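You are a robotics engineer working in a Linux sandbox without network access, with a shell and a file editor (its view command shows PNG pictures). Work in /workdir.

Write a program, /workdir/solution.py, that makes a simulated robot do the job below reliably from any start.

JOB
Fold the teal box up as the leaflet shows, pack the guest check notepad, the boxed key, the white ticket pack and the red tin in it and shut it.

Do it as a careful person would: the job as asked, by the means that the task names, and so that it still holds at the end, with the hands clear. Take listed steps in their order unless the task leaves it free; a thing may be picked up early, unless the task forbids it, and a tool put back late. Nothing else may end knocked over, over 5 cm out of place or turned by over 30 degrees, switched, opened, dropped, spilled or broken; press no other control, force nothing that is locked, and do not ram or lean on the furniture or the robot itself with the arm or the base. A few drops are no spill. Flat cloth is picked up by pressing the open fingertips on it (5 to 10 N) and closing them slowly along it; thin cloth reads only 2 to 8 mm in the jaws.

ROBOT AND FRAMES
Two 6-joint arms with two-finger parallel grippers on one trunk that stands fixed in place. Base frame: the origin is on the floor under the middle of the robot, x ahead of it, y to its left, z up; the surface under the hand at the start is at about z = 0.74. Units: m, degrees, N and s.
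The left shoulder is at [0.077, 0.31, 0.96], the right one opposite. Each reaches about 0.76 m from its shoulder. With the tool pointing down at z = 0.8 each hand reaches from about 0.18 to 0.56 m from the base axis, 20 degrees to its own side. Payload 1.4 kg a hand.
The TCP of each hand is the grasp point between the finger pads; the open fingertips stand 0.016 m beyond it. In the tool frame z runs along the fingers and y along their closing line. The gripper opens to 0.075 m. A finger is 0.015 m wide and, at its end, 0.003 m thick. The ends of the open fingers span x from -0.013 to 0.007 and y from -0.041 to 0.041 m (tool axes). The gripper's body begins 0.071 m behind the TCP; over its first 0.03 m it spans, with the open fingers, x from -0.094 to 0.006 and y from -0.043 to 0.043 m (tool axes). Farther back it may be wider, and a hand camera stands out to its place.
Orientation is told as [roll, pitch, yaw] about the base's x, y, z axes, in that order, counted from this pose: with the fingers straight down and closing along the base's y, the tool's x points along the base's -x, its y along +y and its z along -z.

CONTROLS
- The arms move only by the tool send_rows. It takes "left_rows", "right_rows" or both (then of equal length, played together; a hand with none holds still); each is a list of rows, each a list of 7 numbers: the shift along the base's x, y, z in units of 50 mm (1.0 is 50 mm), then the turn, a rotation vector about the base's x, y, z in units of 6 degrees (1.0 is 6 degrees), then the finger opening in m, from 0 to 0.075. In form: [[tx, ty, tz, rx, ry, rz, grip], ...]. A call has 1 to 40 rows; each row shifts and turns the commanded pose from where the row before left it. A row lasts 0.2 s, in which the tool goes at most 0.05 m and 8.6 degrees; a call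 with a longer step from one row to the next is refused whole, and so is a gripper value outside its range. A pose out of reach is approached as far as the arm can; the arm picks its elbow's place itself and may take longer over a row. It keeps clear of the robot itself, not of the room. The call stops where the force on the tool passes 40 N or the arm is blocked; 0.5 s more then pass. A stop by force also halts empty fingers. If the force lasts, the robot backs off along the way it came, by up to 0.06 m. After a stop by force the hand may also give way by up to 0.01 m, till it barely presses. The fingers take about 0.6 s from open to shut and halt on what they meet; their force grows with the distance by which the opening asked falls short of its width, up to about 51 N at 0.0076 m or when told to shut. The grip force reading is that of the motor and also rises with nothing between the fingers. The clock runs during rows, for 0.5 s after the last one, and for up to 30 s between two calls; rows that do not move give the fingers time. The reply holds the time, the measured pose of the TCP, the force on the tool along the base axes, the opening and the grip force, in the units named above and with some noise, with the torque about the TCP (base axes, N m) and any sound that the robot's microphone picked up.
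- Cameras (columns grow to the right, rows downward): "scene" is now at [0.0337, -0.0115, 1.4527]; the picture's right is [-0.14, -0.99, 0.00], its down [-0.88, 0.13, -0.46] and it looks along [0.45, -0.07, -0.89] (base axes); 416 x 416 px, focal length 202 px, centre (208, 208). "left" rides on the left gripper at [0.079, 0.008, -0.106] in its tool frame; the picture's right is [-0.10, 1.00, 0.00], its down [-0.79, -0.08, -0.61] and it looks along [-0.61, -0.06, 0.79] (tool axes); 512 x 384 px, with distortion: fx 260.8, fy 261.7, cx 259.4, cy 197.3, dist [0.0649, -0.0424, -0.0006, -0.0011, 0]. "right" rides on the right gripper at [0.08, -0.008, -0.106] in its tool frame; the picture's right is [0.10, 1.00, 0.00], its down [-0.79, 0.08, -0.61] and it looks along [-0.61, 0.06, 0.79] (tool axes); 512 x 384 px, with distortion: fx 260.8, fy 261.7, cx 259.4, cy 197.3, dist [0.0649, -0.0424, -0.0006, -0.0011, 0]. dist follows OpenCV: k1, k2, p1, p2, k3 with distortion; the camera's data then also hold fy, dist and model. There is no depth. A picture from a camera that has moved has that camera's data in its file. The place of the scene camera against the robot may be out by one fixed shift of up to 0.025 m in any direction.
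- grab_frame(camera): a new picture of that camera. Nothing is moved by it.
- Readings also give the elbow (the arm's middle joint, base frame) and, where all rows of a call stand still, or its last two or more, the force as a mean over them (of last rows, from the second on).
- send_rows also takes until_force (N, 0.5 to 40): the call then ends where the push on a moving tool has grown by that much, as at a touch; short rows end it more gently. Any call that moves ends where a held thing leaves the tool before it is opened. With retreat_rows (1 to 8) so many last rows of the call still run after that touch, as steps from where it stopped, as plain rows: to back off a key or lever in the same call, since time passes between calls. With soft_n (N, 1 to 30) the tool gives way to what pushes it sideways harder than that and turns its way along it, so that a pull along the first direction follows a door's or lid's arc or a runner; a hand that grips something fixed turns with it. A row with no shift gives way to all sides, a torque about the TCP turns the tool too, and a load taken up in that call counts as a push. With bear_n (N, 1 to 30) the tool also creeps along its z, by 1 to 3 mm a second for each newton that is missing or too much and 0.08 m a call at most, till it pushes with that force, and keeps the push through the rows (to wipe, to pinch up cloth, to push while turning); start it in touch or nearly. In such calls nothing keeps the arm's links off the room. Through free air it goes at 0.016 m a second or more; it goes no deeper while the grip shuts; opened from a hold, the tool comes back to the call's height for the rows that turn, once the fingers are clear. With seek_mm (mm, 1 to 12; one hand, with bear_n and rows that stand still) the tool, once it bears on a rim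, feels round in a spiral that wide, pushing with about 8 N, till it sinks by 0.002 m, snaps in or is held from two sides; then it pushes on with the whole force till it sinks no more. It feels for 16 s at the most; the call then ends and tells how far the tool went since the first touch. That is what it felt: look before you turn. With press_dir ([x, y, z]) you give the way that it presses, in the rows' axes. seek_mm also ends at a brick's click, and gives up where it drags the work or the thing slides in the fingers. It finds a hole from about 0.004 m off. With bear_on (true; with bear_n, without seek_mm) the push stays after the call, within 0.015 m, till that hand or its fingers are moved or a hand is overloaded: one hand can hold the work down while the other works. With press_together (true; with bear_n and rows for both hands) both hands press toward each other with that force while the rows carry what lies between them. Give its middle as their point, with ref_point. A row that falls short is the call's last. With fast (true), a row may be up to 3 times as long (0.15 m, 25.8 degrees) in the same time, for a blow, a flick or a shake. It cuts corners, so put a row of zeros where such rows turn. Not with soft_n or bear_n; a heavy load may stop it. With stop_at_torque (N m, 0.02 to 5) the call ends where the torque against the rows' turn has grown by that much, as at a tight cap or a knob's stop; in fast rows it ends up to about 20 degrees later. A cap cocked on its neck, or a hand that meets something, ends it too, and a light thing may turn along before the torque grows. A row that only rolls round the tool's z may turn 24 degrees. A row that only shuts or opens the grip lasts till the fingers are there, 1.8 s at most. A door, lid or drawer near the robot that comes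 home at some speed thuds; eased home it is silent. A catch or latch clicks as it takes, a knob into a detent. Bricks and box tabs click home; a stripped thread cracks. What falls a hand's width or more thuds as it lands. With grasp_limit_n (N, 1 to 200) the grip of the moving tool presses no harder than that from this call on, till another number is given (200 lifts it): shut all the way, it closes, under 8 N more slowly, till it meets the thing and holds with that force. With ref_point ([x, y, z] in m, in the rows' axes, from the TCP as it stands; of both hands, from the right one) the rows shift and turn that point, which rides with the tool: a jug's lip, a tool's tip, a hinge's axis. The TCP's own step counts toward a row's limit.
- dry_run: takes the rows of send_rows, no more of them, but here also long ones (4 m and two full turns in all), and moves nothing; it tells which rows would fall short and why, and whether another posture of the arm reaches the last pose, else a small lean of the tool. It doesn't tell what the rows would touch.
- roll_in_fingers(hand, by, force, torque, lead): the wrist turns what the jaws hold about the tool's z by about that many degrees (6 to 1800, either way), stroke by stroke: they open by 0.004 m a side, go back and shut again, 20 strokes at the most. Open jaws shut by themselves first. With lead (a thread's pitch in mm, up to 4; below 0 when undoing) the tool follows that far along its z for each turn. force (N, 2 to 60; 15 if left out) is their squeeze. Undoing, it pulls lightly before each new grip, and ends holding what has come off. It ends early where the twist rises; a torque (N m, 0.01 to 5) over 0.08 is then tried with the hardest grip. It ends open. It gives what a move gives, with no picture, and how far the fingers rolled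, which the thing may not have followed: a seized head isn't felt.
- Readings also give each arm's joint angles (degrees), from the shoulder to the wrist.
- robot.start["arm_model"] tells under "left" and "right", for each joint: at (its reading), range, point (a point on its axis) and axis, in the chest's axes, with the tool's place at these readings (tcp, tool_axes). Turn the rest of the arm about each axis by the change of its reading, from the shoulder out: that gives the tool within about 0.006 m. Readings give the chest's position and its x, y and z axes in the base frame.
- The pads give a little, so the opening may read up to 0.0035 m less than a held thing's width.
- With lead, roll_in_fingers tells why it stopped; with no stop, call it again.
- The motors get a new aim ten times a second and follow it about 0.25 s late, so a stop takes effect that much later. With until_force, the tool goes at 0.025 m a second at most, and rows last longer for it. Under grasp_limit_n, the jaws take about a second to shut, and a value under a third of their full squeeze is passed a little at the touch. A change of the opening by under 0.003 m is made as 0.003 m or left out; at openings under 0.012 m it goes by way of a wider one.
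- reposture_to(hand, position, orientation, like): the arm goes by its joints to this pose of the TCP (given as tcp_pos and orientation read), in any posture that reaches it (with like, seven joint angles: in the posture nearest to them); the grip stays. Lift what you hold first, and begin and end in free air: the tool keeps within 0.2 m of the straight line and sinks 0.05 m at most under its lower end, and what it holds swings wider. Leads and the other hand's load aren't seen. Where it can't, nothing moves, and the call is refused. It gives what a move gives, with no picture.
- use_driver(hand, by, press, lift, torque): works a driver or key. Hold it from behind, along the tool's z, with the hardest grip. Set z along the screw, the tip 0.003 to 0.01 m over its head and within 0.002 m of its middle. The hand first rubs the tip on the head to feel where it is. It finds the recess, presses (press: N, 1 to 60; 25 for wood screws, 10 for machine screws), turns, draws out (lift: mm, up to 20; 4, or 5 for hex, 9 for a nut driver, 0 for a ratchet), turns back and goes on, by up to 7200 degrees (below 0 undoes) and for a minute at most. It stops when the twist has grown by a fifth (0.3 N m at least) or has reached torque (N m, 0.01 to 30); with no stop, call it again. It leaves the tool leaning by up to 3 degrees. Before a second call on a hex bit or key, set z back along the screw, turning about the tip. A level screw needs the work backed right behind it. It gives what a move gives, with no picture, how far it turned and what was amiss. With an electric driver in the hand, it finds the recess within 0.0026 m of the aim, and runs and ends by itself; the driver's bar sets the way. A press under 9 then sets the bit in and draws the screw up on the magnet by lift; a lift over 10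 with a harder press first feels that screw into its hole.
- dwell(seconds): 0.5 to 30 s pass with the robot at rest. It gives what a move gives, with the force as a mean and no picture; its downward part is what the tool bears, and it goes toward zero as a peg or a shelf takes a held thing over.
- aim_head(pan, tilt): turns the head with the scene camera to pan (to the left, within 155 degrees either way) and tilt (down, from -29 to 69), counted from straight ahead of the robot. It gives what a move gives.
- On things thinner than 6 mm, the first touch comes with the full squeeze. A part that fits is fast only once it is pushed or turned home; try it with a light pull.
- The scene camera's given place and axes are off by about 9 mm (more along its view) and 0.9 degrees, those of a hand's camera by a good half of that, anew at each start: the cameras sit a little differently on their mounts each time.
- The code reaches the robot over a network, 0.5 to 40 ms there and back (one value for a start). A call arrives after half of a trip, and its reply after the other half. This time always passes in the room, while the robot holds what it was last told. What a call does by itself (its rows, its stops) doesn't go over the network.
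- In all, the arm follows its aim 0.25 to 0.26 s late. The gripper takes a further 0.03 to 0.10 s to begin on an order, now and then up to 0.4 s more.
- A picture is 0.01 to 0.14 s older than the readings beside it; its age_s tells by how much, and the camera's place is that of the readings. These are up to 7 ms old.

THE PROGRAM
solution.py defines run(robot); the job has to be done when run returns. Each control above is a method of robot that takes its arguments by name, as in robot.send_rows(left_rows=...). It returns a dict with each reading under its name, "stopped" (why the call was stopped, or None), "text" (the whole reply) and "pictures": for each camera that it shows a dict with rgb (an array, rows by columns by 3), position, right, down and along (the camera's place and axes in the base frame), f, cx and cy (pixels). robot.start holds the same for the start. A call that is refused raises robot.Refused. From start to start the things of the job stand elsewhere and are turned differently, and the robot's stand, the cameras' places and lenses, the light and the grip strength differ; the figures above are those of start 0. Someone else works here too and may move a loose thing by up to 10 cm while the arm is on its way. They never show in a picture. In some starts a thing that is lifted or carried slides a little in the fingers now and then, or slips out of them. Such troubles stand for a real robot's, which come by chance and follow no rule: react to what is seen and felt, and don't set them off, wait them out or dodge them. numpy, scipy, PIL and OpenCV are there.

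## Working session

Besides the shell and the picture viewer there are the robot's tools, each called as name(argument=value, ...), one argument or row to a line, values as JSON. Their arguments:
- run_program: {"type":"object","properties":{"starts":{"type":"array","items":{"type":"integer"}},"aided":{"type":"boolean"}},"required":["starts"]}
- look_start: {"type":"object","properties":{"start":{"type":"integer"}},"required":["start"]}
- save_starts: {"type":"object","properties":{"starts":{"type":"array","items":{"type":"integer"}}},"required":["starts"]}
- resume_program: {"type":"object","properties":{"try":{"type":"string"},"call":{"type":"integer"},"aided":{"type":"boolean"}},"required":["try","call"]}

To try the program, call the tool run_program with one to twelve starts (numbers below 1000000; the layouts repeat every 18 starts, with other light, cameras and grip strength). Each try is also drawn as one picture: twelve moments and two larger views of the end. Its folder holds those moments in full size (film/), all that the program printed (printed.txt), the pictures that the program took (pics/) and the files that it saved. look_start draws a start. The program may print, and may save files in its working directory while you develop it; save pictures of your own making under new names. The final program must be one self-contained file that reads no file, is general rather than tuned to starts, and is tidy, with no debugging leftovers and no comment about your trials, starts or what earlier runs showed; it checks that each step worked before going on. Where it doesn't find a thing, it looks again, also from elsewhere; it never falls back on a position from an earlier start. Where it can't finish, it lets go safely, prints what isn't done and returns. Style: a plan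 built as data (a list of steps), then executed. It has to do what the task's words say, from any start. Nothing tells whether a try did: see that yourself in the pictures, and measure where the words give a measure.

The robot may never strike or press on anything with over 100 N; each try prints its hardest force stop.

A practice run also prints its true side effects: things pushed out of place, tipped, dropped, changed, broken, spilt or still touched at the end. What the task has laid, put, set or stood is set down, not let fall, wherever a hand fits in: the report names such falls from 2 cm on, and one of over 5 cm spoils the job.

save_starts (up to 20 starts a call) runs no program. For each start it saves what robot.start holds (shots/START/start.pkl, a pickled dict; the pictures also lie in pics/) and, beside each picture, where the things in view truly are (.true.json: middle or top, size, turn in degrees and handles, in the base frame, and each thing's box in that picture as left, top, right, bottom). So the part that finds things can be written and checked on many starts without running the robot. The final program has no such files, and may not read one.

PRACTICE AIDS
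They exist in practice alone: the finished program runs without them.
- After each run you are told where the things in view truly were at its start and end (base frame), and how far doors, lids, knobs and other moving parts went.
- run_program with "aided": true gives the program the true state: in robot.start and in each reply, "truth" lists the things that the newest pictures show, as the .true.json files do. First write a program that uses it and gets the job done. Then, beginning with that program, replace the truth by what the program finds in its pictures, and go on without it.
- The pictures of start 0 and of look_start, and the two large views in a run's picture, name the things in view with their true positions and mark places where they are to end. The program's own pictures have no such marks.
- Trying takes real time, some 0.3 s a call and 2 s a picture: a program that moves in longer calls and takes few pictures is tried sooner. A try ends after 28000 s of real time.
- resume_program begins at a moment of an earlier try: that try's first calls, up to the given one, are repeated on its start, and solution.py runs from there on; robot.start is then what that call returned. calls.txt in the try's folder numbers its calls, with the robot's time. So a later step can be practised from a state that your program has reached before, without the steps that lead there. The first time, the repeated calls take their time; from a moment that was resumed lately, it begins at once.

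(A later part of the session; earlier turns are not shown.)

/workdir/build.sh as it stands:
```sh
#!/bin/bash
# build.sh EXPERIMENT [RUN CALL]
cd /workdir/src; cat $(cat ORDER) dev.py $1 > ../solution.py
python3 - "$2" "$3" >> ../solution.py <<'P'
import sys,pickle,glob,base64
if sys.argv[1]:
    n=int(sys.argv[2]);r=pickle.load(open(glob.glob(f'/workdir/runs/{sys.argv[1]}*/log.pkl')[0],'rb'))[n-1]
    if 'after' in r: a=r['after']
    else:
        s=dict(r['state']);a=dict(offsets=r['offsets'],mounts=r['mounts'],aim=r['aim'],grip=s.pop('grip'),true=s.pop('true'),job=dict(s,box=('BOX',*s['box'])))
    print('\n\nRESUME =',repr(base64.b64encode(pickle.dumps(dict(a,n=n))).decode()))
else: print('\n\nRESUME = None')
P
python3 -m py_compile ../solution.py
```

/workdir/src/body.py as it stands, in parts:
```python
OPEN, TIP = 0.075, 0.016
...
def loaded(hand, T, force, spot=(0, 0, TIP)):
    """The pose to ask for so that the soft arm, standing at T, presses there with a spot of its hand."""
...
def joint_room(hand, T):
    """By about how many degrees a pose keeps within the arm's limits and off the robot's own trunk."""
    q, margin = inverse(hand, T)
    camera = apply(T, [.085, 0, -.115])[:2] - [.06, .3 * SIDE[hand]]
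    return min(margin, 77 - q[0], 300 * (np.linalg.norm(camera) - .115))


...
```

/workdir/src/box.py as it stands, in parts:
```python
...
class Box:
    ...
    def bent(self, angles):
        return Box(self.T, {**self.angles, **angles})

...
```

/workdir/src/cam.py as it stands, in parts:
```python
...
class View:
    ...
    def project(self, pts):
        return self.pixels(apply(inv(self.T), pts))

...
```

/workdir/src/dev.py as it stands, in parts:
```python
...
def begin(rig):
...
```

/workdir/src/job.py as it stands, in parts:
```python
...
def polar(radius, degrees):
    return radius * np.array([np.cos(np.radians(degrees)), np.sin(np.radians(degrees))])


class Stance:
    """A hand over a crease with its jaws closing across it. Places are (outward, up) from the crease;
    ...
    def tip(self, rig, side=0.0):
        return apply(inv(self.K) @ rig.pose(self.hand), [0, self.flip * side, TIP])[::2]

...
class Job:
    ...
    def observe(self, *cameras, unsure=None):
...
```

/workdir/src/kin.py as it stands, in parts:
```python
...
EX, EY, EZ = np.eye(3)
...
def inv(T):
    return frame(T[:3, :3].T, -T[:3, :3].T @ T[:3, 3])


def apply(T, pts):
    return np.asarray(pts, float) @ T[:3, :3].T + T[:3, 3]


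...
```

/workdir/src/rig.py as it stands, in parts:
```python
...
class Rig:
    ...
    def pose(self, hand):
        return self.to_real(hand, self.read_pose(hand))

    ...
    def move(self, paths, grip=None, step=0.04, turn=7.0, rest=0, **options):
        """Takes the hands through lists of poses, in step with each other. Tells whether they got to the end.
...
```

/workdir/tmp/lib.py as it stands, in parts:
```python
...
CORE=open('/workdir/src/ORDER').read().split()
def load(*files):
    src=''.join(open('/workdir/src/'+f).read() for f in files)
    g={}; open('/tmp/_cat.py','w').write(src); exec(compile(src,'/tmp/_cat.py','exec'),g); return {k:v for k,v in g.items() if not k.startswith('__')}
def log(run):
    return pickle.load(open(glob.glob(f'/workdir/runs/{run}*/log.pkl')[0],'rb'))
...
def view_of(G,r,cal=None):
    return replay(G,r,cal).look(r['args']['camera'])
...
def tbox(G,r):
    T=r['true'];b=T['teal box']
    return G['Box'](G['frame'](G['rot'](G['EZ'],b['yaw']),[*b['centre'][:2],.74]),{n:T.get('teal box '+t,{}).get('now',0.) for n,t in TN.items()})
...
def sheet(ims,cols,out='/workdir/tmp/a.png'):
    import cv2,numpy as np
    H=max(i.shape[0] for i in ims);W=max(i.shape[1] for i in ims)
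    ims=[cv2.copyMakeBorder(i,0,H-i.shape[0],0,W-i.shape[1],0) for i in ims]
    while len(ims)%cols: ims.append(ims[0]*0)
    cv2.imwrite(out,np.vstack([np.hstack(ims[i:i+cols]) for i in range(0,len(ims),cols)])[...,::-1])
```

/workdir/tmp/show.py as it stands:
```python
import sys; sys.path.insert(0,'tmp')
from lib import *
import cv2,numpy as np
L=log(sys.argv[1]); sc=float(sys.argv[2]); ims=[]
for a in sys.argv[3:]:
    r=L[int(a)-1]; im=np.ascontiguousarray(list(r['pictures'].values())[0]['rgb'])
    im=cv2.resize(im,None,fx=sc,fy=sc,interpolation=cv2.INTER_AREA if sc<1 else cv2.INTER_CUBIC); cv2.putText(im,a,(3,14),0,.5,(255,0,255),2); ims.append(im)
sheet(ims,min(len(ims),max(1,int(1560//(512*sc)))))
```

resume_program(
  try="030_start0",
  call=180,
  aided=true,
)

```text
start 0: the program ran to its end; ended at 395 s after 40 calls; force stops 1, the hardest at 40 N; side effects: order box flap is still touched; picture: runs/031_start0/film.png
truly, at the start (base frame, m): teal box middle [0.442, -0.293, 0.741], turned -3.0 degrees; guest check notepad middle [0.525, 0.176, 0.748], turned 109.0 degrees; teal box inside top [0.442, -0.292, 0.742], turned -3.0 degrees; boxed key middle [0.41, 0.143, 0.748], turned -101.0 degrees; white ticket pack middle [0.635, 0.149, 0.748], turned 20.0 degrees; red tin middle [0.408, 0.257, 0.748], turned 173.0 degrees; teal box left back ear middle [0.318, -0.186, 0.741], turned to 0.0 degrees (shut 90.0, open 0.0); teal box left lid wing middle [0.332, -0.084, 0.741], turned to 0.0 degrees (shut 90.0, open 0.0); teal box left side middle [0.313, -0.288, 0.741], turned to 0.0 degrees (shut 90.0, open 0.0); teal box back wall middle [0.446, -0.191, 0.741], turned to -0.0 degrees (shut 90.0, open 0.0); teal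 box lid middle [0.451, -0.093, 0.741], turned to 0.0 degrees (shut 90.0, open 0.0); teal box left front ear middle [0.309, -0.389, 0.741], turned to -0.0 degrees (shut 90.0, open 0.0); teal box lid flap middle [0.455, 0.001, 0.741], turned to -0.0 degrees (shut 90.0, open 0.0); teal box front wall middle [0.437, -0.396, 0.741], turned to -0.0 degrees (shut 90.0, open 0.0); teal box right back ear middle [0.575, -0.198, 0.741], turned to 0.0 degrees (shut 90.0, open 0.0); teal box right lid wing middle [0.57, -0.095, 0.741], turned to 0.0 degrees (shut 90.0, open 0.0)
truly, at the end (base frame, m): teal box middle [0.412, -0.297, 0.741], turned 0.0 degrees; guest check notepad middle [0.525, 0.176, 0.748], turned 109.0 degrees; teal box inside top [0.412, -0.295, 0.742], turned 0.0 degrees; boxed key middle [0.41, 0.143, 0.748], turned -101.0 degrees; white ticket pack middle [0.635, 0.149, 0.748], turned 20.0 degrees; teal box lid flap middle [0.41, -0.001, 0.741], turned to 0.4 degrees (shut 90.0, open 0.0); teal box inner wall middle [0.413, -0.381, 0.8], turned to 73.8 degrees (shut 90.0, open 0.0); teal box lid middle [0.41, -0.096, 0.741], turned to -0.2 degrees (shut 90.0, open 0.0); teal box wall top middle [0.413, -0.406, 0.787], turned to 29.4 degrees (shut 90.0, open 0.0); teal box front wall middle [0.413, -0.388, 0.763], turned to 51.8 degrees (shut 90.0, open 0.0); teal box left lid wing middle [0.292, -0.093, 0.741], turned to 0.3 degrees (shut 90.0, open 0.0); teal box left front ear middle [0.34, -0.371, 0.769], turned to 87.8 degrees (shut 90.0, open 0.0); teal box right front ear middle [0.485, -0.369, 0.769], turned to 88.4 degrees (shut 90.0, open 0.0); teal box left side middle [0.31, -0.298, 0.769], turned to 88.2 degrees (shut 90.0, open 0.0);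 teal box right side middle [0.514, -0.296, 0.769], turned to 88.3 degrees (shut 90.0, open 0.0); teal box right lid wing middle [0.529, -0.091, 0.741], turned to 0.2 degrees (shut 90.0, open 0.0)
truly, parts that move: teal box left back ear turns from 90 (shut) to 0 (open) degrees: 0 at the start, 0 to 83.4 on the way, 83.4 at the end; teal box left lid wing turns from 90 (shut) to 0 (open) degrees: 0 at the start, 0 to 0.3 on the way, 0.3 at the end; teal box left side turns from 90 (shut) to 0 (open) degrees: 0 at the start, 0 to 88.3 on the way, 88.2 at the end; teal box back wall turns from 90 (shut) to 0 (open) degrees: -0 at the start, -0.3 to -0 on the way, -0 at the end; teal box lid turns from 90 (shut) to 0 (open) degrees: 0 at the start, -0.5 to 1.9 on the way, -0.2 at the end; teal box left front ear turns from 90 (shut) to 0 (open) degrees: -0 at the start, -0 to 92.1 on the way, 87.8 at the end; teal box lid flap turns from 90 (shut) to 0 (open) degrees: -0 at the start, -0 to 1.5 on the way, 0.4 at the end; teal box front wall turns from 90 (shut) to 0 (open) degrees: -0 at the start, -0.1 to 90.6 on the way, 51.8 at the end
an -36.3 gap 45.0 0.1 F [-3 -3  1] -0.0  [0.416, -0.284]
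   #185 front up [-16  75  20  49] lean -36.2 gap 45.0 0.1 F [2 1 0] 0.0 front:86 top:4 inner:56 [0.416, -0.284]
   #187 front rolled 160 [-29  70   4  45] lean -37.9 gap 41.8 0.1 F [2 1 1] 0.0 front:90 top:6 inner:65 front ear-:91 front ear+:91 [0.416, -0.284]
   #189 front rolled 180 [-38  57   0  42] lean -21.6 gap 41.8 0.1 F [1 1 2] 0.1 front:91 top:10 inner:86 front ear-:92 front ear+:93 [0.416, -0.284]
   #191 front rolled 200 [-43  43  -1  40] lean -3.4 gap 41.8 0.0 F [1 0 2] 0.0 front:90 top:10 inner:104 front ear-:91 front ear+:91 [0.416, -0.284]
   #193 front rolled 220 [-38  37  -1  35] lean -2.7 gap 36.9 0.4 F [ 0 -1  5] 0.0 front:90 top:12 inner:111 front ear-:90 front ear+:91 [0.416, -0.284]
   #195 front rolled 235 [-31  33  -1  32] lean -1.8 gap 30.7 3.4 F [ 1  0 12] 0.1 front:90 top:16 inner:117 front ear-:90 front ear+:90 [0.416, -0.284]
   #197 front rolled 250 [-23  32   0  31] lean -1.8 gap 22.9 10.4 F [ 0 -2 14] -0.0 front:90 top:27 inner:118 side-:86 [0.416, -0.284]
   #199 front rolled 260 [-15  30   0  29] lean -1.5 gap 15.2 13.5 F [ 2 -1 12] -0.0 front:90 top:39 inner:120 side-:87 side+:87 [0.416, -0.284]
   #201 front rolled 270 [-5 28  0 27] lean -1.2 gap 5.3 33.3 F [ 1  1 12] -0.1 front:90 top:53 inner:126 side-:88 front ear-:90 side+:88 [0.416, -0.284]
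   #204 front light 14 [-4 22  1 22] lean -1.2 gap 5.6 17.4 F [0 1 5] -0.2 front:90 top:53 inner:126 side-:88 front ear-:90 side+:88 [0.416, -0.284]
   #206 front drag 20 [-5 16  1 15] lean -1.7 gap 5.9 15.2 F [ 0  0 22] -0.1 front:90 top:55 inner:124 side-:88 front ear-:90 side+:88 [0.416, -0.284]
  ! 207 ['roll2', 'main', 'run'] stopped in row 2 (right hand): the force on the tool passed its limit at 40 N (the reading []
   #209 front light 14 [-5  2  1  2] lean -1.6 gap 5.9 16.0 F [0 0 0] -0.1 front:90 top:54 inner:126 side-:88 front ear-:90 side+:88 [0.416, -0.284]
   #211 front drag 28 [-6  0  0  0] lean -0.7 gap 5.9 17.2 F [ 0  2 24] -0.0 front:90 top:54 inner:125 side-:88 front ear-:90 side+:88 [0.416, -0.284]
   #214 front light 8 [-2 11  4 11] lean 0.6 gap 6.2 5.5 F [0 0 0] -0.0 front:90 top:54 inner:125 side-:88 front ear-:90 side+:88 [0.415, -0.289]
   #216 front drag 20 [-2  0  4  0] lean 0.5 gap 6.2 5.4 F [ 0 -1 16] 0.0 front:90 top:55 inner:125 side-:88 front ear-:90 side+:88 [0.414, -0.288]
  see #220 [ 0.413 -0.297] -0.1 share 0.69 err [-1  2  0  0] front:90/52 top:92/29 inner:92/74 side-:86/88 side+:90/88
```

```bash
cd /workdir && cp src/e9.py src/e12.py && cat > src/e9.py <<'P'
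HEEL = np.array([-.094, 0, -.071])


def main(rig):
    job = self = begin(rig)
    hand = 'right'
    s = Stance(self.box, 'front', hand, -.01, 0, -1)
    rig.move({hand: [s.pose(0, (-.002, .028))]}, grip={hand: .009}, rest=1)
    self.trace(s, 'eased')
    s = Stance(self.box, 'front', hand, -.05, -25, -1)
    print(joint_room(hand, s.pose(0, (-.002, .02))))
    rig.move({hand: [s.pose(0, (-.002, .03))]}, step=.01, turn=5, rest=1)
    self.trace(s, 'slanted')
    for force in (3, 8, 14, 20, 26):
        T = s.pose(0, (-.002, .018))
        rig.move({hand: [loaded(hand, T, -force * EZ, HEEL)]}, step=.01, rest=2)
        self.trace(s, f'heel {force} {(apply(inv(s.K) @ rig.pose(hand), HEEL) * 1000).round()}')
    rig.move({}, grip={hand: 0}, grasp_limit_n=10, rest=2)
    self.trace(s, 'squeezed')
    rig.move({}, grip={hand: 0}, grasp_limit_n=200, rest=2)
    self.trace(s, 'squeezed')
    rig.move({hand: [s.pose(0, (-.002, .025))]}, grip={hand: .02})
    self.trace(s, 'eased')
    rig.move({hand: [s.pose(0, (-.002, z)) for z in (.03, .045, .06, .12)]}, grip={hand: OPEN}, step=.02, rest=2)
    self.box = self.box.bent({'front': 90, 'top': 90, 'inner': 90})
    self.observe(hand, 'scene')
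P
./build.sh e9.py 031 201
```

```text
(no output)
```

resume_program(
  try="031_start0",
  call=201,
  aided=true,
)

```text
start 0: the program ran to its end; ended at 392 s after 23 calls; force stops 0; side effects: order box lid is still touched; picture: runs/032_start0/film.png
truly, at the start (base frame, m): teal box middle [0.442, -0.293, 0.741], turned -3.0 degrees; guest check notepad middle [0.525, 0.176, 0.748], turned 109.0 degrees; teal box inside top [0.442, -0.292, 0.742], turned -3.0 degrees; boxed key middle [0.41, 0.143, 0.748], turned -101.0 degrees; white ticket pack middle [0.635, 0.149, 0.748], turned 20.0 degrees; red tin middle [0.408, 0.257, 0.748], turned 173.0 degrees; teal box left back ear middle [0.318, -0.186, 0.741], turned to 0.0 degrees (shut 90.0, open 0.0); teal box left lid wing middle [0.332, -0.084, 0.741], turned to 0.0 degrees (shut 90.0, open 0.0); teal box left side middle [0.313, -0.288, 0.741], turned to 0.0 degrees (shut 90.0, open 0.0); teal box back wall middle [0.446, -0.191, 0.741], turned to -0.0 degrees (shut 90.0, open 0.0); teal box lid middle [0.451, -0.093, 0.741], turned to 0.0 degrees (shut 90.0, open 0.0); teal box left front ear middle [0.309, -0.389, 0.741], turned to -0.0 degrees (shut 90.0, open 0.0); teal box lid flap middle [0.455, 0.001, 0.741], turned to -0.0 degrees (shut 90.0, open 0.0); teal box front wall middle [0.437, -0.396, 0.741], turned to -0.0 degrees (shut 90.0, open 0.0); teal box right back ear middle [0.575, -0.198, 0.741], turned to 0.0 degrees (shut 90.0, open 0.0); teal box right lid wing middle [0.57, -0.095, 0.741], turned to 0.0 degrees (shut 90.0, open 0.0)
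truly, at the end (base frame, m): teal box middle [0.402, -0.287, 0.741], turned -2.0 degrees; guest check notepad middle [0.525, 0.176, 0.748], turned 109.0 degrees; teal box inside top [0.402, -0.286, 0.742], turned -2.0 degrees; boxed key middle [0.41, 0.143, 0.748], turned -101.0 degrees; white ticket pack middle [0.635, 0.149, 0.748], turned 20.0 degrees; teal box lid flap middle [0.412, 0.008, 0.741], turned to 1.2 degrees (shut 90.0, open 0.0); teal box inner wall middle [0.399, -0.371, 0.799], turned to 74.2 degrees (shut 90.0, open 0.0); teal box lid middle [0.409, -0.087, 0.741], turned to -0.0 degrees (shut 90.0, open 0.0); teal box wall top middle [0.398, -0.396, 0.787], turned to 33.0 degrees (shut 90.0, open 0.0); teal box left lid wing middle [0.29, -0.079, 0.741], turned to 0.3 degrees (shut 90.0, open 0.0); teal box front wall middle [0.398, -0.379, 0.763], turned to 51.8 degrees (shut 90.0, open 0.0); teal box left front ear middle [0.327, -0.358, 0.769], turned to 87.8 degrees (shut 90.0, open 0.0); teal box right front ear middle [0.471, -0.363, 0.769], turned to 88.5 degrees (shut 90.0, open 0.0); teal box left side middle [0.3, -0.284, 0.769], turned to 88.5 degrees (shut 90.0, open 0.0); teal box right side middle [0.503, -0.291, 0.769], turned to 88.5 degrees (shut 90.0, open 0.0); teal box right lid wing middle [0.528, -0.087, 0.741], turned to 0.1 degrees (shut 90.0, open 0.0)
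truly, parts that move: teal box left back ear turns from 90 (shut) to 0 (open) degrees: 0 at the start, 0 to 83.4 on the way, 83.4 at the end; teal box left lid wing turns from 90 (shut) to 0 (open) degrees: 0 at the start, 0 to 0.3 on the way, 0.3 at the end; teal box left side turns from 90 (shut) to 0 (open) degrees: 0 at the start, 0 to 88.5 on the way, 88.5 at the end; teal box back wall turns from 90 (shut) to 0 (open) degrees: -0 at the start, -0 to -0 on the way, -0 at the end; teal box lid turns from 90 (shut) to 0 (open) degrees: 0 at the start, 0 to 1.3 on the way, -0 at the end; teal box left front ear turns from 90 (shut) to 0 (open) degrees: -0 at the start, -0 to 92.1 on the way, 87.8 at the end; teal box lid flap turns from 90 (shut) to 0 (open) degrees: -0 at the start, -0 to 1.2 on the way, 1.2 at the end; teal box front wall turns from 90 (shut) to 0 (open) degrees: -0 at the start, -0 to 90.6 on the way, 51.8 at the end
   #203 front eased [-8 27  1 27] lean -1.7 gap 9.0 3.3 F [ 0 -1  0] -0.0 front:90 top:47 inner:126 side-:88 front ear-:90 side+:88 [0.416, -0.284]
16.944354546219103
   #205 front slanted [-5 29  4 29] lean -1.3 gap 8.7 2.9 F [0 2 1] -0.0 front:90 top:48 inner:126 side-:88 front ear-:90 side+:88 [0.402, -0.287]
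   #207 front heel 3 [  2. 135.  65.] [-6 19  3 19] lean -1.3 gap 8.7 2.1 F [0 3 5] -0.0 front:90 top:50 inner:126 side-:88 front ear-:90 side+:88 [0.402, -0.287]
   #209 front heel 8 [  2. 135.  65.] [-6 19  3 19] lean -1.3 gap 8.7 2.1 F [ 0  1 10] -0.0 front:90 top:51 inner:125 side-:88 front ear-:90 side+:88 [0.402, -0.287]
   #211 front heel 14 [  2. 135.  64.] [-5 18  3 18] lean -1.3 gap 8.7 2.4 F [ 0  2 16] -0.1 front:90 top:51 inner:125 side-:88 front ear-:90 side+:88 [0.402, -0.287]
   #213 front heel 20 [  2. 133.  62.] [-5 17  3 17] lean -1.3 gap 8.7 2.1 F [ 0  1 21] -0.1 front:90 top:52 inner:124 side-:88 front ear-:90 side+:88 [0.402, -0.287]
   #215 front heel 26 [  2. 133.  61.] [-5 17  3 16] lean -1.2 gap 8.7 1.9 F [ 0  1 25] -0.3 front:90 top:57 inner:120 side-:88 side+:88 [0.402, -0.287]
   #217 front squeezed [-3 16  3 16] lean -0.9 gap 6.2 24.5 F [ 0 -3 26] -0.3 front:90 top:59 inner:121 side-:88 side+:88 [0.402, -0.287]
   #219 front squeezed [-3 16  3 16] lean -0.9 gap 6.2 24.6 F [ 0 -2 26] -0.3 front:90 top:59 inner:121 side-:88 side+:88 [0.402, -0.287]
   #221 front eased [-8 19 12 19] lean -0.9 gap 20.1 0.1 F [1 0 1] -0.0 front:90 top:61 inner:113 side-:88 front ear-:90 side+:89 [0.402, -0.287]
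  ! 222 ['main', 'run', '<module>']  ['right hand out of reach, approached as far as the arm can: row 7 (row 7: joint 4 at its end (1 is at the shoulder); short by 0.005 m and 0.0 degrees)']
  see #224 [ 0.404 -0.288] -2.5 share 0.66 err [0 1 0 0] front:89/52 top:94/33 inner:94/74 side-:89/88 side+:87/88
```

```bash
cd /workdir && python3 - <<'P'
import sys; sys.path.insert(0,'tmp')
from lib import *
import numpy as np, cv2
G=load(*CORE)
L=log('027'); L0=log('014')
ims=[]
for name,LL in (('014',L0),('027',L)):
  for i,r in enumerate(LL):
    if r['control']=='grab_frame' and r['args']['camera']=='right' and 'true' in r:
        try: b=tbox(G,r)
        except Exception as e: continue
        v=view_of(G,r,LL[-1])
        p=G['apply'](b.T,[[0,-.075,0],[0.056,-.187,0],[-0.056,-.187,0]])
        uv=v.project(p); d=np.linalg.norm(p-v.T[:3,3],axis=1)
        ok=(uv>10).all(1)&(uv<[500,330]).all(1)
        if ok.any(): print(name,i+1,d.round(2),ok, round(b.angles['inner']),round(b.angles['front']))
P
python3 tmp/show.py 032 1 209 219 221
```

```text
014 4 [0.46 0.5  0.43] [ True  True  True] 0 0
014 6 [0.33 0.41 0.35] [ True  True  True] 0 0
014 8 [0.35 0.45 0.41] [ True False  True] 0 0
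014 10 [0.32 0.38 0.31] [ True False  True] 0 0
014 12 [0.37 0.46 0.41] [ True  True False] 0 0
014 14 [0.32 0.36 0.32] [ True  True False] 0 0
014 16 [0.29 0.24 0.26] [ True  True  True] 0 0
014 18 [0.45 0.56 0.51] [ True  True  True] 0 0
027 104 [0.23 0.25 0.2 ] [ True  True  True] 0 0
027 113 [0.16 0.23 0.17] [ True  True  True] 33 0
027 115 [0.23 0.24 0.19] [ True  True  True] 12 0
027 120 [0.28 0.23 0.28] [ True  True  True] 12 0
027 125 [0.2  0.27 0.29] [ True  True False] 12 2
027 129 [0.23 0.26 0.25] [ True  True False] 12 1
027 131 [0.37 0.45 0.47] [ True  True  True] 12 1
027 140 [0.28 0.36 0.36] [ True False False] 12 1
027 147 [0.29 0.39 0.35] [ True False  True] 12 1
027 151 [0.31 0.4  0.35] [ True False False] 12 1
027 153 [0.25 0.32 0.28] [ True  True  True] 12 1
027 158 [0.21 0.25 0.18] [ True False False] 12 2
027 162 [0.28 0.33 0.27] [ True  True  True] 12 1
027 164 [0.22 0.24 0.17] [ True  True  True] 12 1
027 167 [0.18 0.2  0.12] [ True  True  True] 12 1
027 172 [0.2  0.23 0.16] [ True  True  True] 82 0
027 175 [0.16 0.25 0.19] [ True  True False] 143 0
027 178 [0.19 0.22 0.15] [ True  True  True] 85 1
027 182 [0.2  0.3  0.26] [ True  True False] 66 78
027 186 [0.28 0.32 0.27] [ True  True False] 83 43
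027 190 [0.18 0.23 0.18] [ True  True  True] 83 43
027 192 [0.2  0.23 0.18] [ True False False] 83 87
027 194 [0.19 0.21 0.16] [ True  True False] 85 84
027 196 [0.19 0.23 0.18] [ True  True False] 100 89
027 198 [0.2  0.25 0.21] [ True  True False] 108 90
027 200 [0.19 0.25 0.21] [ True  True  True] 112 90
027 202 [0.19 0.25 0.21] [ True  True  True] 118 90
027 204 [0.19 0.25 0.2 ] [ True  True  True] 121 90
027 206 [0.19 0.25 0.2 ] [ True  True  True] 125 90
027 208 [0.18 0.24 0.19] [ True  True  True] 120 89
027 210 [0.26 0.31 0.27] [ True  True  True] 86 51
```

View /workdir/tmp/a.png

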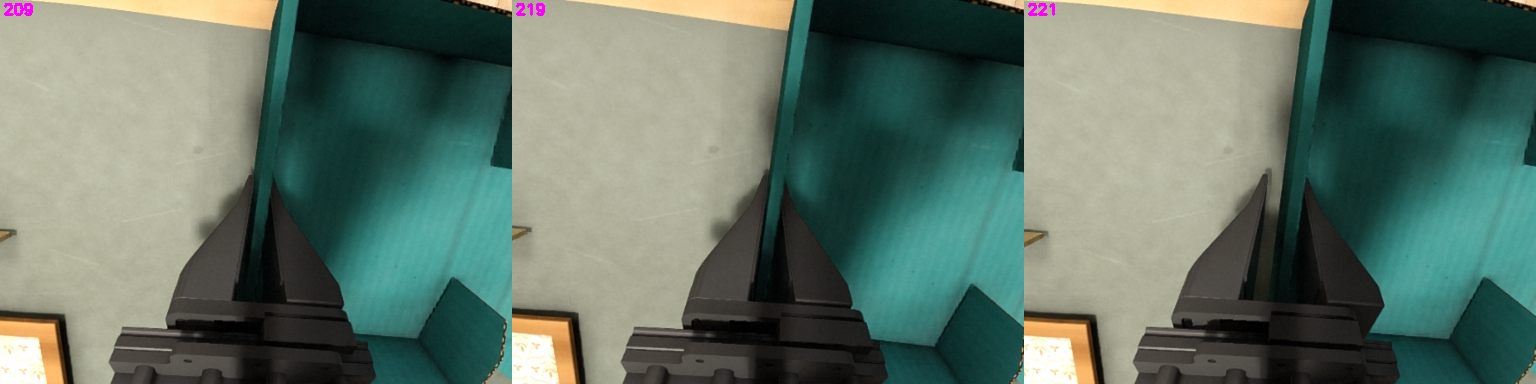

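```bash
cd /workdir && python3 - <<'P'
import sys; sys.path.insert(0,'tmp')
from lib import *
import numpy as np, cv2
G=load(*CORE)
L=log('027')
ims=[]
for c in (104,164):
    r=L[c-1]
    v=view_of(G,r,L[-1])
    k=c if 'seen' in L[c] else c-1
    b=G['Box'](*L[k]['seen'])
    b,sh,_=G['fit_box']([v],b,(.01,.01,.005,2,2,3),{'inner':3,'side+':3,'side-':3},(7,5,4,3,3))
    xs=np.arange(-.11,.11,.00016); ys=np.arange(-.2,-.06,.00016)
    T=b.T@G['frame'](None,[0,0,.002])
    im=G['sample'](v.rgb,v.project(G['grid'](T,xs,ys))).transpose(1,0,2)[::-1].copy()
    im=np.clip(im.astype(float)*1.4,0,255).astype(np.uint8)
    for y in (-.0745,-.1296,-.134,-.1873):
        row=int((-.06-y)/.00016); cv2.line(im,(0,row),(60,row),(255,0,0),1); cv2.line(im,(600,row),(640,row),(255,0,0),1)
    ims.append(im); print(sh)
sheet(ims[:1],1)
P
```

```text
0.6428571428571429
0.8412698412698413
```

View /workdir/tmp/a.png

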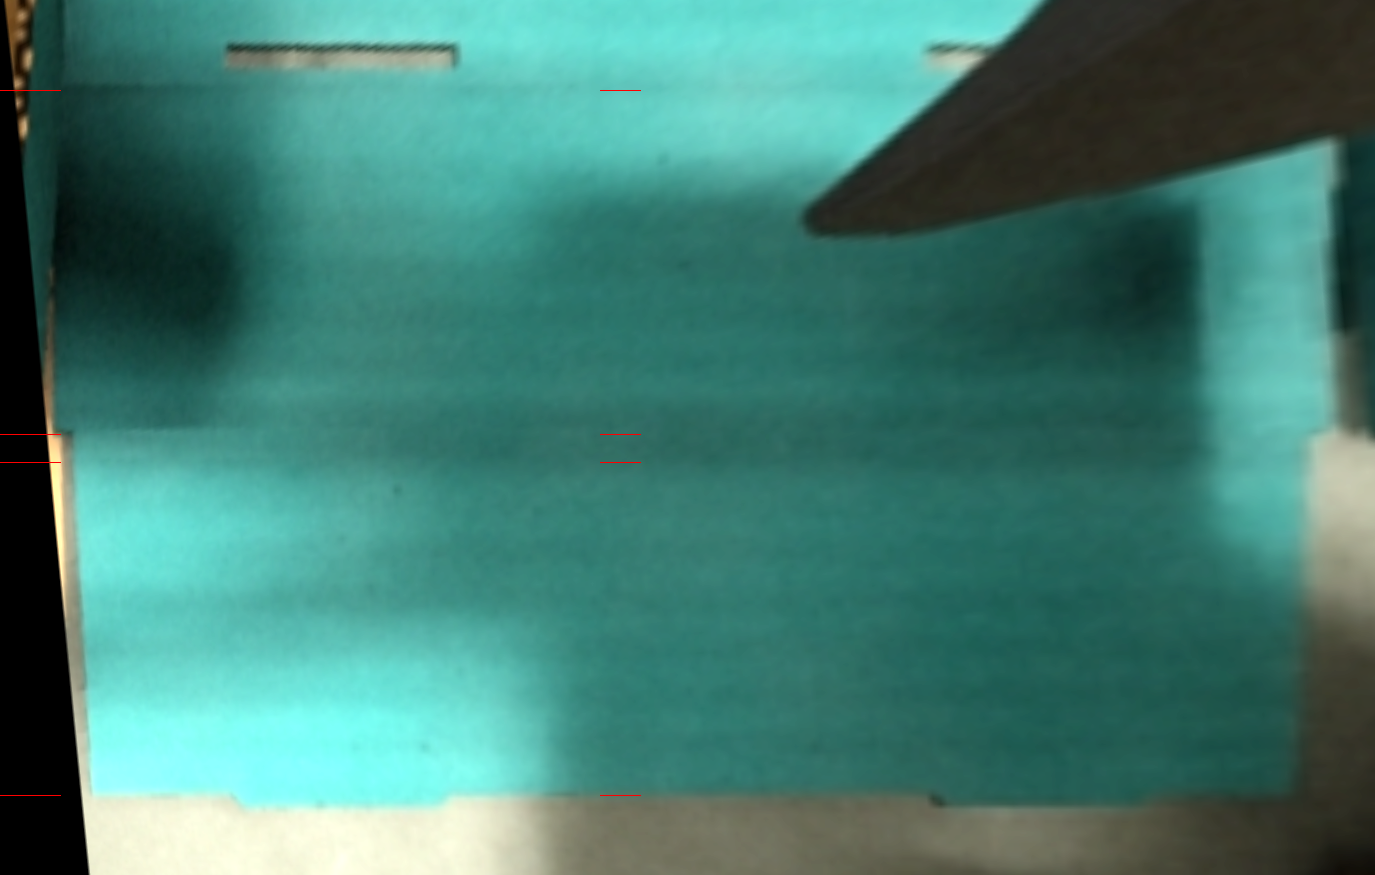

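```bash
cd /workdir && cat > src/e9.py <<'P'
HEEL = np.array([-.07, 0, -.062])


def main(rig):
    job = self = begin(rig)
    hand = 'right'
    s = Stance(self.box, 'front', hand, -.01, 0, -1)
    rig.move({hand: [s.pose(0, (-.002, .028))]}, grip={hand: .012}, rest=1)
    s = Stance(self.box, 'front', hand, -.03, -25, -1)
    rig.move({hand: [s.pose(0, (.001, .03))]}, step=.01, turn=5, rest=1)
    self.trace(s, 'slanted')
    T = s.pose(0, (.001, .018))
    for inward, force in ((0, 10), (0, 25), (5, 25), (10, 25), (14, 25), (10, 30), (14, 32), (0, 32), (-6, 30), (8, 32), (0, 20)):
        rig.move({hand: [loaded(hand, T, s.K[:3, :3] @ [-inward, 0, -force], HEEL)]}, step=.01, rest=2)
        self.trace(s, f'heel {inward} {force}')
    rig.move({}, grip={hand: 0}, grasp_limit_n=200, rest=2)
    self.trace(s, 'squeezed')
    rig.move({hand: [s.pose(0, (-.002, .025))]}, grip={hand: .02}, rest=2)
    self.trace(s, 'eased')
P
./build.sh e9.py 031 201
```

```text
(no output)
```

resume_program(
  try="031_start0",
  call=201,
  aided=true,
)

```text
start 0: the program ran to its end; ended at 400 s after 29 calls; force stops 0; side effects: order box inner is still touched; order box lid is still touched; order box roll is still touched; picture: runs/033_start0/film.png
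truly, at the start (base frame, m): teal box middle [0.442, -0.293, 0.741], turned -3.0 degrees; guest check notepad middle [0.525, 0.176, 0.748], turned 109.0 degrees; teal box inside top [0.442, -0.292, 0.742], turned -3.0 degrees; boxed key middle [0.41, 0.143, 0.748], turned -101.0 degrees; white ticket pack middle [0.635, 0.149, 0.748], turned 20.0 degrees; red tin middle [0.408, 0.257, 0.748], turned 173.0 degrees; teal box left back ear middle [0.318, -0.186, 0.741], turned to 0.0 degrees (shut 90.0, open 0.0); teal box left lid wing middle [0.332, -0.084, 0.741], turned to 0.0 degrees (shut 90.0, open 0.0); teal box left side middle [0.313, -0.288, 0.741], turned to 0.0 degrees (shut 90.0, open 0.0); teal box back wall middle [0.446, -0.191, 0.741], turned to -0.0 degrees (shut 90.0, open 0.0); teal box lid middle [0.451, -0.093, 0.741], turned to 0.0 degrees (shut 90.0, open 0.0); teal box left front ear middle [0.309, -0.389, 0.741], turned to -0.0 degrees (shut 90.0, open 0.0); teal box lid flap middle [0.455, 0.001, 0.741], turned to -0.0 degrees (shut 90.0, open 0.0); teal box front wall middle [0.437, -0.396, 0.741], turned to -0.0 degrees (shut 90.0, open 0.0); teal box right back ear middle [0.575, -0.198, 0.741], turned to 0.0 degrees (shut 90.0, open 0.0); teal box right lid wing middle [0.57, -0.095, 0.741], turned to 0.0 degrees (shut 90.0, open 0.0)
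truly, at the end (base frame, m): teal box middle [0.415, -0.284, 0.741], turned 1.0 degrees; guest check notepad middle [0.525, 0.176, 0.748], turned 109.0 degrees; teal box inside top [0.415, -0.283, 0.742], turned 1.0 degrees; boxed key middle [0.41, 0.143, 0.748], turned -101.0 degrees; white ticket pack middle [0.635, 0.149, 0.748], turned 20.0 degrees; teal box front wall middle [0.416, -0.359, 0.769], turned to 89.3 degrees (shut 90.0, open 0.0); teal box inner wall middle [0.416, -0.35, 0.771], turned to 101.0 degrees (shut 90.0, open 0.0); teal box wall top middle [0.416, -0.357, 0.797], turned to 69.4 degrees (shut 90.0, open 0.0); teal box lid flap middle [0.411, 0.011, 0.741], turned to 1.2 degrees (shut 90.0, open 0.0); teal box left front ear middle [0.344, -0.357, 0.769], turned to 89.6 degrees (shut 90.0, open 0.0); teal box lid middle [0.413, -0.083, 0.741], turned to -0.0 degrees (shut 90.0, open 0.0); teal box right front ear middle [0.489, -0.355, 0.769], turned to 89.6 degrees (shut 90.0, open 0.0); teal box left lid wing middle [0.294, -0.081, 0.741], turned to 0.3 degrees (shut 90.0, open 0.0); teal box left side middle [0.314, -0.285, 0.769], turned to 88.7 degrees (shut 90.0, open 0.0); teal box right side middle [0.517, -0.283, 0.769], turned to 88.5 degrees (shut 90.0, open 0.0); teal box left back ear middle [0.342, -0.209, 0.769], turned to 83.4 degrees (shut 90.0, open 0.0)
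truly, parts that move: teal box left back ear turns from 90 (shut) to 0 (open) degrees: 0 at the start, 0 to 83.4 on the way, 83.4 at the end; teal box left lid wing turns from 90 (shut) to 0 (open) degrees: 0 at the start, 0 to 0.3 on the way, 0.3 at the end; teal box left side turns from 90 (shut) to 0 (open) degrees: 0 at the start, 0 to 88.8 on the way, 88.7 at the end; teal box back wall turns from 90 (shut) to 0 (open) degrees: -0 at the start, -0 to -0 on the way, -0 at the end; teal box lid turns from 90 (shut) to 0 (open) degrees: 0 at the start, -0.1 to 0.9 on the way, -0 at the end; teal box left front ear turns from 90 (shut) to 0 (open) degrees: -0 at the start, -0 to 90.9 on the way, 89.6 at the end; teal box lid flap turns from 90 (shut) to 0 (open) degrees: -0 at the start, -0 to 1.2 on the way, 1.2 at the end; teal box front wall turns from 90 (shut) to 0 (open) degrees: -0 at the start, -0 to 90.5 on the way, 89.3 at the end
   #204 front slanted [-10  29   2  28] lean -2.5 gap 12.4 1.1 F [0 2 2] 0.0 front:90 top:42 inner:126 side-:88 side+:88 [0.415, -0.284]
   #206 front heel 0 10 [-10  22   3  21] lean -2.6 gap 12.4 1.2 F [-2 -2 12] -0.0 front:90 top:45 inner:125 side-:88 side+:88 [0.415, -0.284]
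   #208 front heel 0 25 [-9 18  3 17] lean -2.8 gap 12.4 2.0 F [ 0 -2 25] -0.1 front:90 top:56 inner:115 side-:88 side+:88 [0.415, -0.284]
   #210 front heel 5 25 [-13  16  -1  16] lean -3.8 gap 12.1 2.1 F [ 4  0 24] -0.1 front:90 top:68 inner:104 side-:88 front ear-:91 side+:88 front ear+:91 [0.415, -0.284]
   #212 front heel 10 25 [-14  16  -3  15] lean -3.9 gap 11.8 1.9 F [ 7  1 25] -0.0 front:90 top:72 inner:101 side-:89 front ear-:91 side+:89 front ear+:91 [0.415, -0.284]
   #214 front heel 14 25 [-15  16  -3  15] lean -4.2 gap 11.8 0.3 F [11  0 26] 0.1 front:90 top:77 inner:96 side-:89 front ear-:91 side+:89 front ear+:91 [0.415, -0.284]
   #216 front heel 10 30 [-15  12  -3  11] lean -4.0 gap 11.8 1.2 F [ 8 -1 29] 0.1 front:90 top:77 inner:96 side-:89 front ear-:91 side+:89 front ear+:91 [0.415, -0.284]
   #218 front heel 14 32 [-15  11  -4  11] lean -4.1 gap 11.5 0.1 F [11  0 31] 0.1 front:90 top:77 inner:96 side-:89 front ear-:91 side+:89 front ear+:91 [0.415, -0.284]
   #220 front heel 0 32 [-10  11   2  10] lean -3.3 gap 12.1 3.1 F [-1 -3 30] -0.0 front:90 top:77 inner:96 side-:89 front ear-:91 side+:89 front ear+:91 [0.415, -0.284]
   #222 front heel -6 30 [-8 12  4 12] lean -3.1 gap 12.4 2.9 F [-5 -2 28] -0.1 front:90 top:77 inner:95 side-:89 front ear-:91 side+:89 front ear+:91 [0.415, -0.284]
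   #224 front heel 8 32 [-14  11  -2  10] lean -4.0 gap 11.8 2.3 F [ 5 -4 31] 0.0 front:90 top:77 inner:95 side-:89 front ear-:91 side+:89 front ear+:91 [0.415, -0.284]
   #226 front heel 0 20 [-9 15  3 15] lean -3.3 gap 12.1 2.6 F [ 0  1 21] -0.0 front:90 top:77 inner:95 side-:89 front ear-:91 side+:89 front ear+:91 [0.415, -0.284]
   #228 front squeezed [-6 16  2 15] lean -2.8 gap 8.4 49.9 F [-1  1 21] -0.1 front:90 top:75 inner:101 side-:89 side+:89 [0.415, -0.284]
   #230 front eased [-13  20   8  19] lean -1.9 gap 20.5 0.1 F [0 0 0] -0.0 front:89 top:69 inner:101 side-:89 side+:88 [0.415, -0.284]
```

```bash
cd /workdir && cat > src/e9.py <<'P'
HEEL = np.array([-.07, 0, -.062])


def main(rig):
    job = self = begin(rig)
    hand = 'right'
    s = Stance(self.box, 'front', hand, -.01, 0, -1)
    x = s.tip(rig)[0]
    rig.move({hand: [s.pose(0, (x, .028))]}, grip={hand: .009}, rest=1)
    s = Stance(self.box, 'front', hand, -.03, -25, -1)
    rig.move({hand: [s.pose(2, (x + .002, .03))]}, step=.01, turn=5, rest=1)
    self.trace(s, 'slanted')
    for gap, lean, inward, force in ((.009, 3, 0, 8), (.012, 6, 0, 15), (.012, 8, 3, 25), (.012, 8, 8, 25), (.012, 8, 12, 26), (.012, 11, 12, 28), (.012, 11, 16, 30), (.012, 4, 0, 20)):
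        T = s.pose(lean, np.array([x, .058]) - polar(.04, 90 + lean))
        rig.move({hand: [loaded(hand, T, s.K[:3, :3] @ [-inward, 0, -force], HEEL)]}, grip={hand: gap}, step=.01, rest=2)
        self.trace(s, f'heel {lean} {inward} {force}')
    rig.move({}, grip={hand: 0}, grasp_limit_n=200, rest=2)
    self.trace(s, 'squeezed')
    rig.move({hand: [s.pose(0, (x, .03))]}, grip={hand: .02}, rest=2)
    self.trace(s, 'eased')
    rig.move({hand: [s.pose(0, (-.002, z)) for z in (.045, .06, .09)]}, grip={hand: OPEN}, step=.02, rest=2)
    self.box = self.box.bent({'front': 90, 'top': 90, 'inner': 90})
    self.observe(hand, 'scene')
P
./build.sh e9.py 031 201
```

```text
(no output)
```

resume_program(
  try="031_start0",
  call=201,
  aided=true,
)

```text
start 0: the program ran to its end; ended at 396 s after 26 calls; force stops 0; side effects: order box lid is still touched; picture: runs/034_start0/film.png
truly, at the start (base frame, m): teal box middle [0.442, -0.293, 0.741], turned -3.0 degrees; guest check notepad middle [0.525, 0.176, 0.748], turned 109.0 degrees; teal box inside top [0.442, -0.292, 0.742], turned -3.0 degrees; boxed key middle [0.41, 0.143, 0.748], turned -101.0 degrees; white ticket pack middle [0.635, 0.149, 0.748], turned 20.0 degrees; red tin middle [0.408, 0.257, 0.748], turned 173.0 degrees; teal box left back ear middle [0.318, -0.186, 0.741], turned to 0.0 degrees (shut 90.0, open 0.0); teal box left lid wing middle [0.332, -0.084, 0.741], turned to 0.0 degrees (shut 90.0, open 0.0); teal box left side middle [0.313, -0.288, 0.741], turned to 0.0 degrees (shut 90.0, open 0.0); teal box back wall middle [0.446, -0.191, 0.741], turned to -0.0 degrees (shut 90.0, open 0.0); teal box lid middle [0.451, -0.093, 0.741], turned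 to 0.0 degrees (shut 90.0, open 0.0); teal box left front ear middle [0.309, -0.389, 0.741], turned to -0.0 degrees (shut 90.0, open 0.0); teal box lid flap middle [0.455, 0.001, 0.741], turned to -0.0 degrees (shut 90.0, open 0.0); teal box front wall middle [0.437, -0.396, 0.741], turned to -0.0 degrees (shut 90.0, open 0.0); teal box right back ear middle [0.575, -0.198, 0.741], turned to 0.0 degrees (shut 90.0, open 0.0); teal box right lid wing middle [0.57, -0.095, 0.741], turned to 0.0 degrees (shut 90.0, open 0.0)
truly, at the end (base frame, m): teal box middle [0.412, -0.285, 0.741], turned 0.0 degrees; guest check notepad middle [0.525, 0.176, 0.748], turned 109.0 degrees; teal box inside top [0.412, -0.284, 0.742], turned 0.0 degrees; boxed key middle [0.41, 0.143, 0.748], turned -101.0 degrees; white ticket pack middle [0.635, 0.149, 0.748], turned 20.0 degrees; teal box inner wall middle [0.413, -0.37, 0.8], turned to 74.5 degrees (shut 90.0, open 0.0); teal box lid flap middle [0.411, 0.01, 0.741], turned to 1.2 degrees (shut 90.0, open 0.0); teal box wall top middle [0.413, -0.394, 0.787], turned to 28.9 degrees (shut 90.0, open 0.0); teal box front wall middle [0.413, -0.377, 0.763], turned to 51.8 degrees (shut 90.0, open 0.0); teal box lid middle [0.412, -0.084, 0.741], turned to -0.0 degrees (shut 90.0, open 0.0); teal box left front ear middle [0.34, -0.358, 0.769], turned to 87.8 degrees (shut 90.0, open 0.0); teal box left lid wing middle [0.293, -0.081, 0.741], turned to 0.3 degrees (shut 90.0, open 0.0); teal box right front ear middle [0.485, -0.358, 0.769], turned to 88.5 degrees (shut 90.0, open 0.0); teal box left side middle [0.31, -0.285, 0.769], turned to 88.2 degrees (shut 90.0, open 0.0); teal box right side middle [0.514, -0.285, 0.769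], turned to 88.2 degrees (shut 90.0, open 0.0); teal box left back ear middle [0.339, -0.21, 0.769], turned to 83.4 degrees (shut 90.0, open 0.0)
truly, parts that move: teal box left back ear turns from 90 (shut) to 0 (open) degrees: 0 at the start, 0 to 83.4 on the way, 83.4 at the end; teal box left lid wing turns from 90 (shut) to 0 (open) degrees: 0 at the start, 0 to 0.3 on the way, 0.3 at the end; teal box left side turns from 90 (shut) to 0 (open) degrees: 0 at the start, 0 to 88.2 on the way, 88.2 at the end; teal box back wall turns from 90 (shut) to 0 (open) degrees: -0 at the start, -0 to -0 on the way, -0 at the end; teal box lid turns from 90 (shut) to 0 (open) degrees: 0 at the start, -0.1 to 0.9 on the way, -0 at the end; teal box left front ear turns from 90 (shut) to 0 (open) degrees: -0 at the start, -0 to 90.1 on the way, 87.8 at the end; teal box lid flap turns from 90 (shut) to 0 (open) degrees: -0 at the start, -0 to 1.2 on the way, 1.2 at the end; teal box front wall turns from 90 (shut) to 0 (open) degrees: -0 at the start, -0 to 90.5 on the way, 51.8 at the end
   #204 front slanted [-6 29  3 29] lean -0.1 gap 8.7 1.6 F [0 2 1] 0.0 front:90 top:49 inner:125 side-:88 front ear-:90 side+:88 [0.412, -0.285]
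   #206 front heel 3 0 8 [-7 20  2 20] lean 0.5 gap 8.7 1.7 F [-1 -1 11] 0.1 front:90 top:50 inner:126 side-:88 front ear-:90 side+:88 [0.412, -0.285]
   #208 front heel 6 0 15 [-8 19  4 19] lean 1.7 gap 11.5 0.2 F [ 2  0 16] 0.4 front:90 top:50 inner:125 side-:88 front ear-:90 side+:88 [0.412, -0.285]
   #210 front heel 8 3 25 [-9 18  2 18] lean 2.2 gap 11.2 0.0 F [ 4 -4 27] 0.5 front:90 top:50 inner:124 side-:88 front ear-:90 side+:88 [0.412, -0.285]
   #212 front heel 8 8 25 [-12  17  -1  18] lean 1.9 gap 10.9 0.0 F [ 8 -2 27] 0.6 front:90 top:50 inner:124 side-:88 front ear-:90 side+:88 [0.412, -0.285]
   #214 front heel 8 12 26 [-13  18  -2  18] lean 1.9 gap 10.9 0.2 F [11 -3 28] 0.5 front:90 top:50 inner:123 side-:88 front ear-:90 side+:88 [0.412, -0.285]
   #216 front heel 11 12 28 [-12  16  -2  17] lean 3.7 gap 10.5 0.1 F [12 -2 29] 0.7 front:90 top:51 inner:124 side-:88 front ear-:90 side+:88 [0.412, -0.285]
   #218 front heel 11 16 30 [-13  18  -2  18] lean 3.8 gap 10.5 0.0 F [12 -4 27] 0.7 front:90 top:51 inner:124 side-:88 front ear-:90 side+:88 [0.412, -0.285]
   #220 front heel 4 0 20 [-6 19  5 19] lean 2.9 gap 11.5 0.1 F [-1 -2 21] -0.1 front:90 top:54 inner:122 side-:88 front ear-:90 side+:88 [0.412, -0.285]
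   #222 front squeezed [-3 19  3 19] lean 2.3 gap 5.6 50.5 F [-2 -4 22] -0.0 front:90 top:54 inner:126 side-:88 front ear-:90 side+:88 [0.412, -0.285]
   #224 front eased [-14  26   5  26] lean -1.5 gap 19.8 0.5 F [-1 -1  1] -0.0 front:90 top:44 inner:118 side-:88 side+:88 [0.412, -0.285]
  see #227 [ 0.417 -0.314] 0.3 share 0.39 err [  3 -26   0   0] front:90/52 top:93/29 inner:93/74 side-:87/88 side+:86/88
```

```bash
cd /workdir && cat > src/e9.py <<'P'
HEEL = np.array([-.06, 0, -.055])


def main(rig):
    job = self = begin(rig)
    hand = 'right'
    s = Stance(self.box, 'front', hand, -.01, 0, -1)
    x = s.tip(rig)[0]
    rig.move({hand: [s.pose(0, (x, .028))]}, grip={hand: .020}, rest=1)
    s = Stance(self.box, 'front', hand, -.05, -25, -1)

    def heel(lean, inward, force, dx=0, height=.018, **kw):
        T = s.pose(lean, np.array([x + dx, .058]) - polar(.058 - height, 90 + lean))
        rig.move({hand: [loaded(hand, T, s.K[:3, :3] @ [-inward, 0, -force], HEEL)]}, step=.01, turn=5, rest=2, **kw)
        self.trace(s, f'heel {lean} {inward} {force}')

    heel(-3, 0, 0, .002, .03)
    heel(-3, 0, 12, .002)
    heel(-3, 6, 25, .002)
    heel(-3, 12, 27, .002)
    heel(0, 12, 30, .002)
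    heel(0, 0, 3)
    rig.move({}, grip={hand: 0}, grasp_limit_n=15, rest=2)
    self.trace(s, 'squeezed')
    rig.move({}, grip={hand: 0}, grasp_limit_n=8, rest=2)
    self.trace(s, 'squeezed')
    heel(0, 0, 15)
    heel(0, 0, 28)
    heel(0, 6, 30)
    rig.move({}, grip={hand: 0}, grasp_limit_n=200, rest=2)
    self.trace(s, 'squeezed')
    rig.move({hand: [s.pose(0, (x, .03))]}, grip={hand: .02}, rest=2)
    self.trace(s, 'eased')
    rig.move({hand: [s.pose(0, (-.002, z)) for z in (.045, .06, .09)]}, grip={hand: OPEN}, step=.02, rest=2)
    self.box = self.box.bent({'front': 90, 'top': 90, 'inner': 90})
    self.observe(hand, 'scene')
P
./build.sh e9.py 031 201
```

```text
(no output)
```

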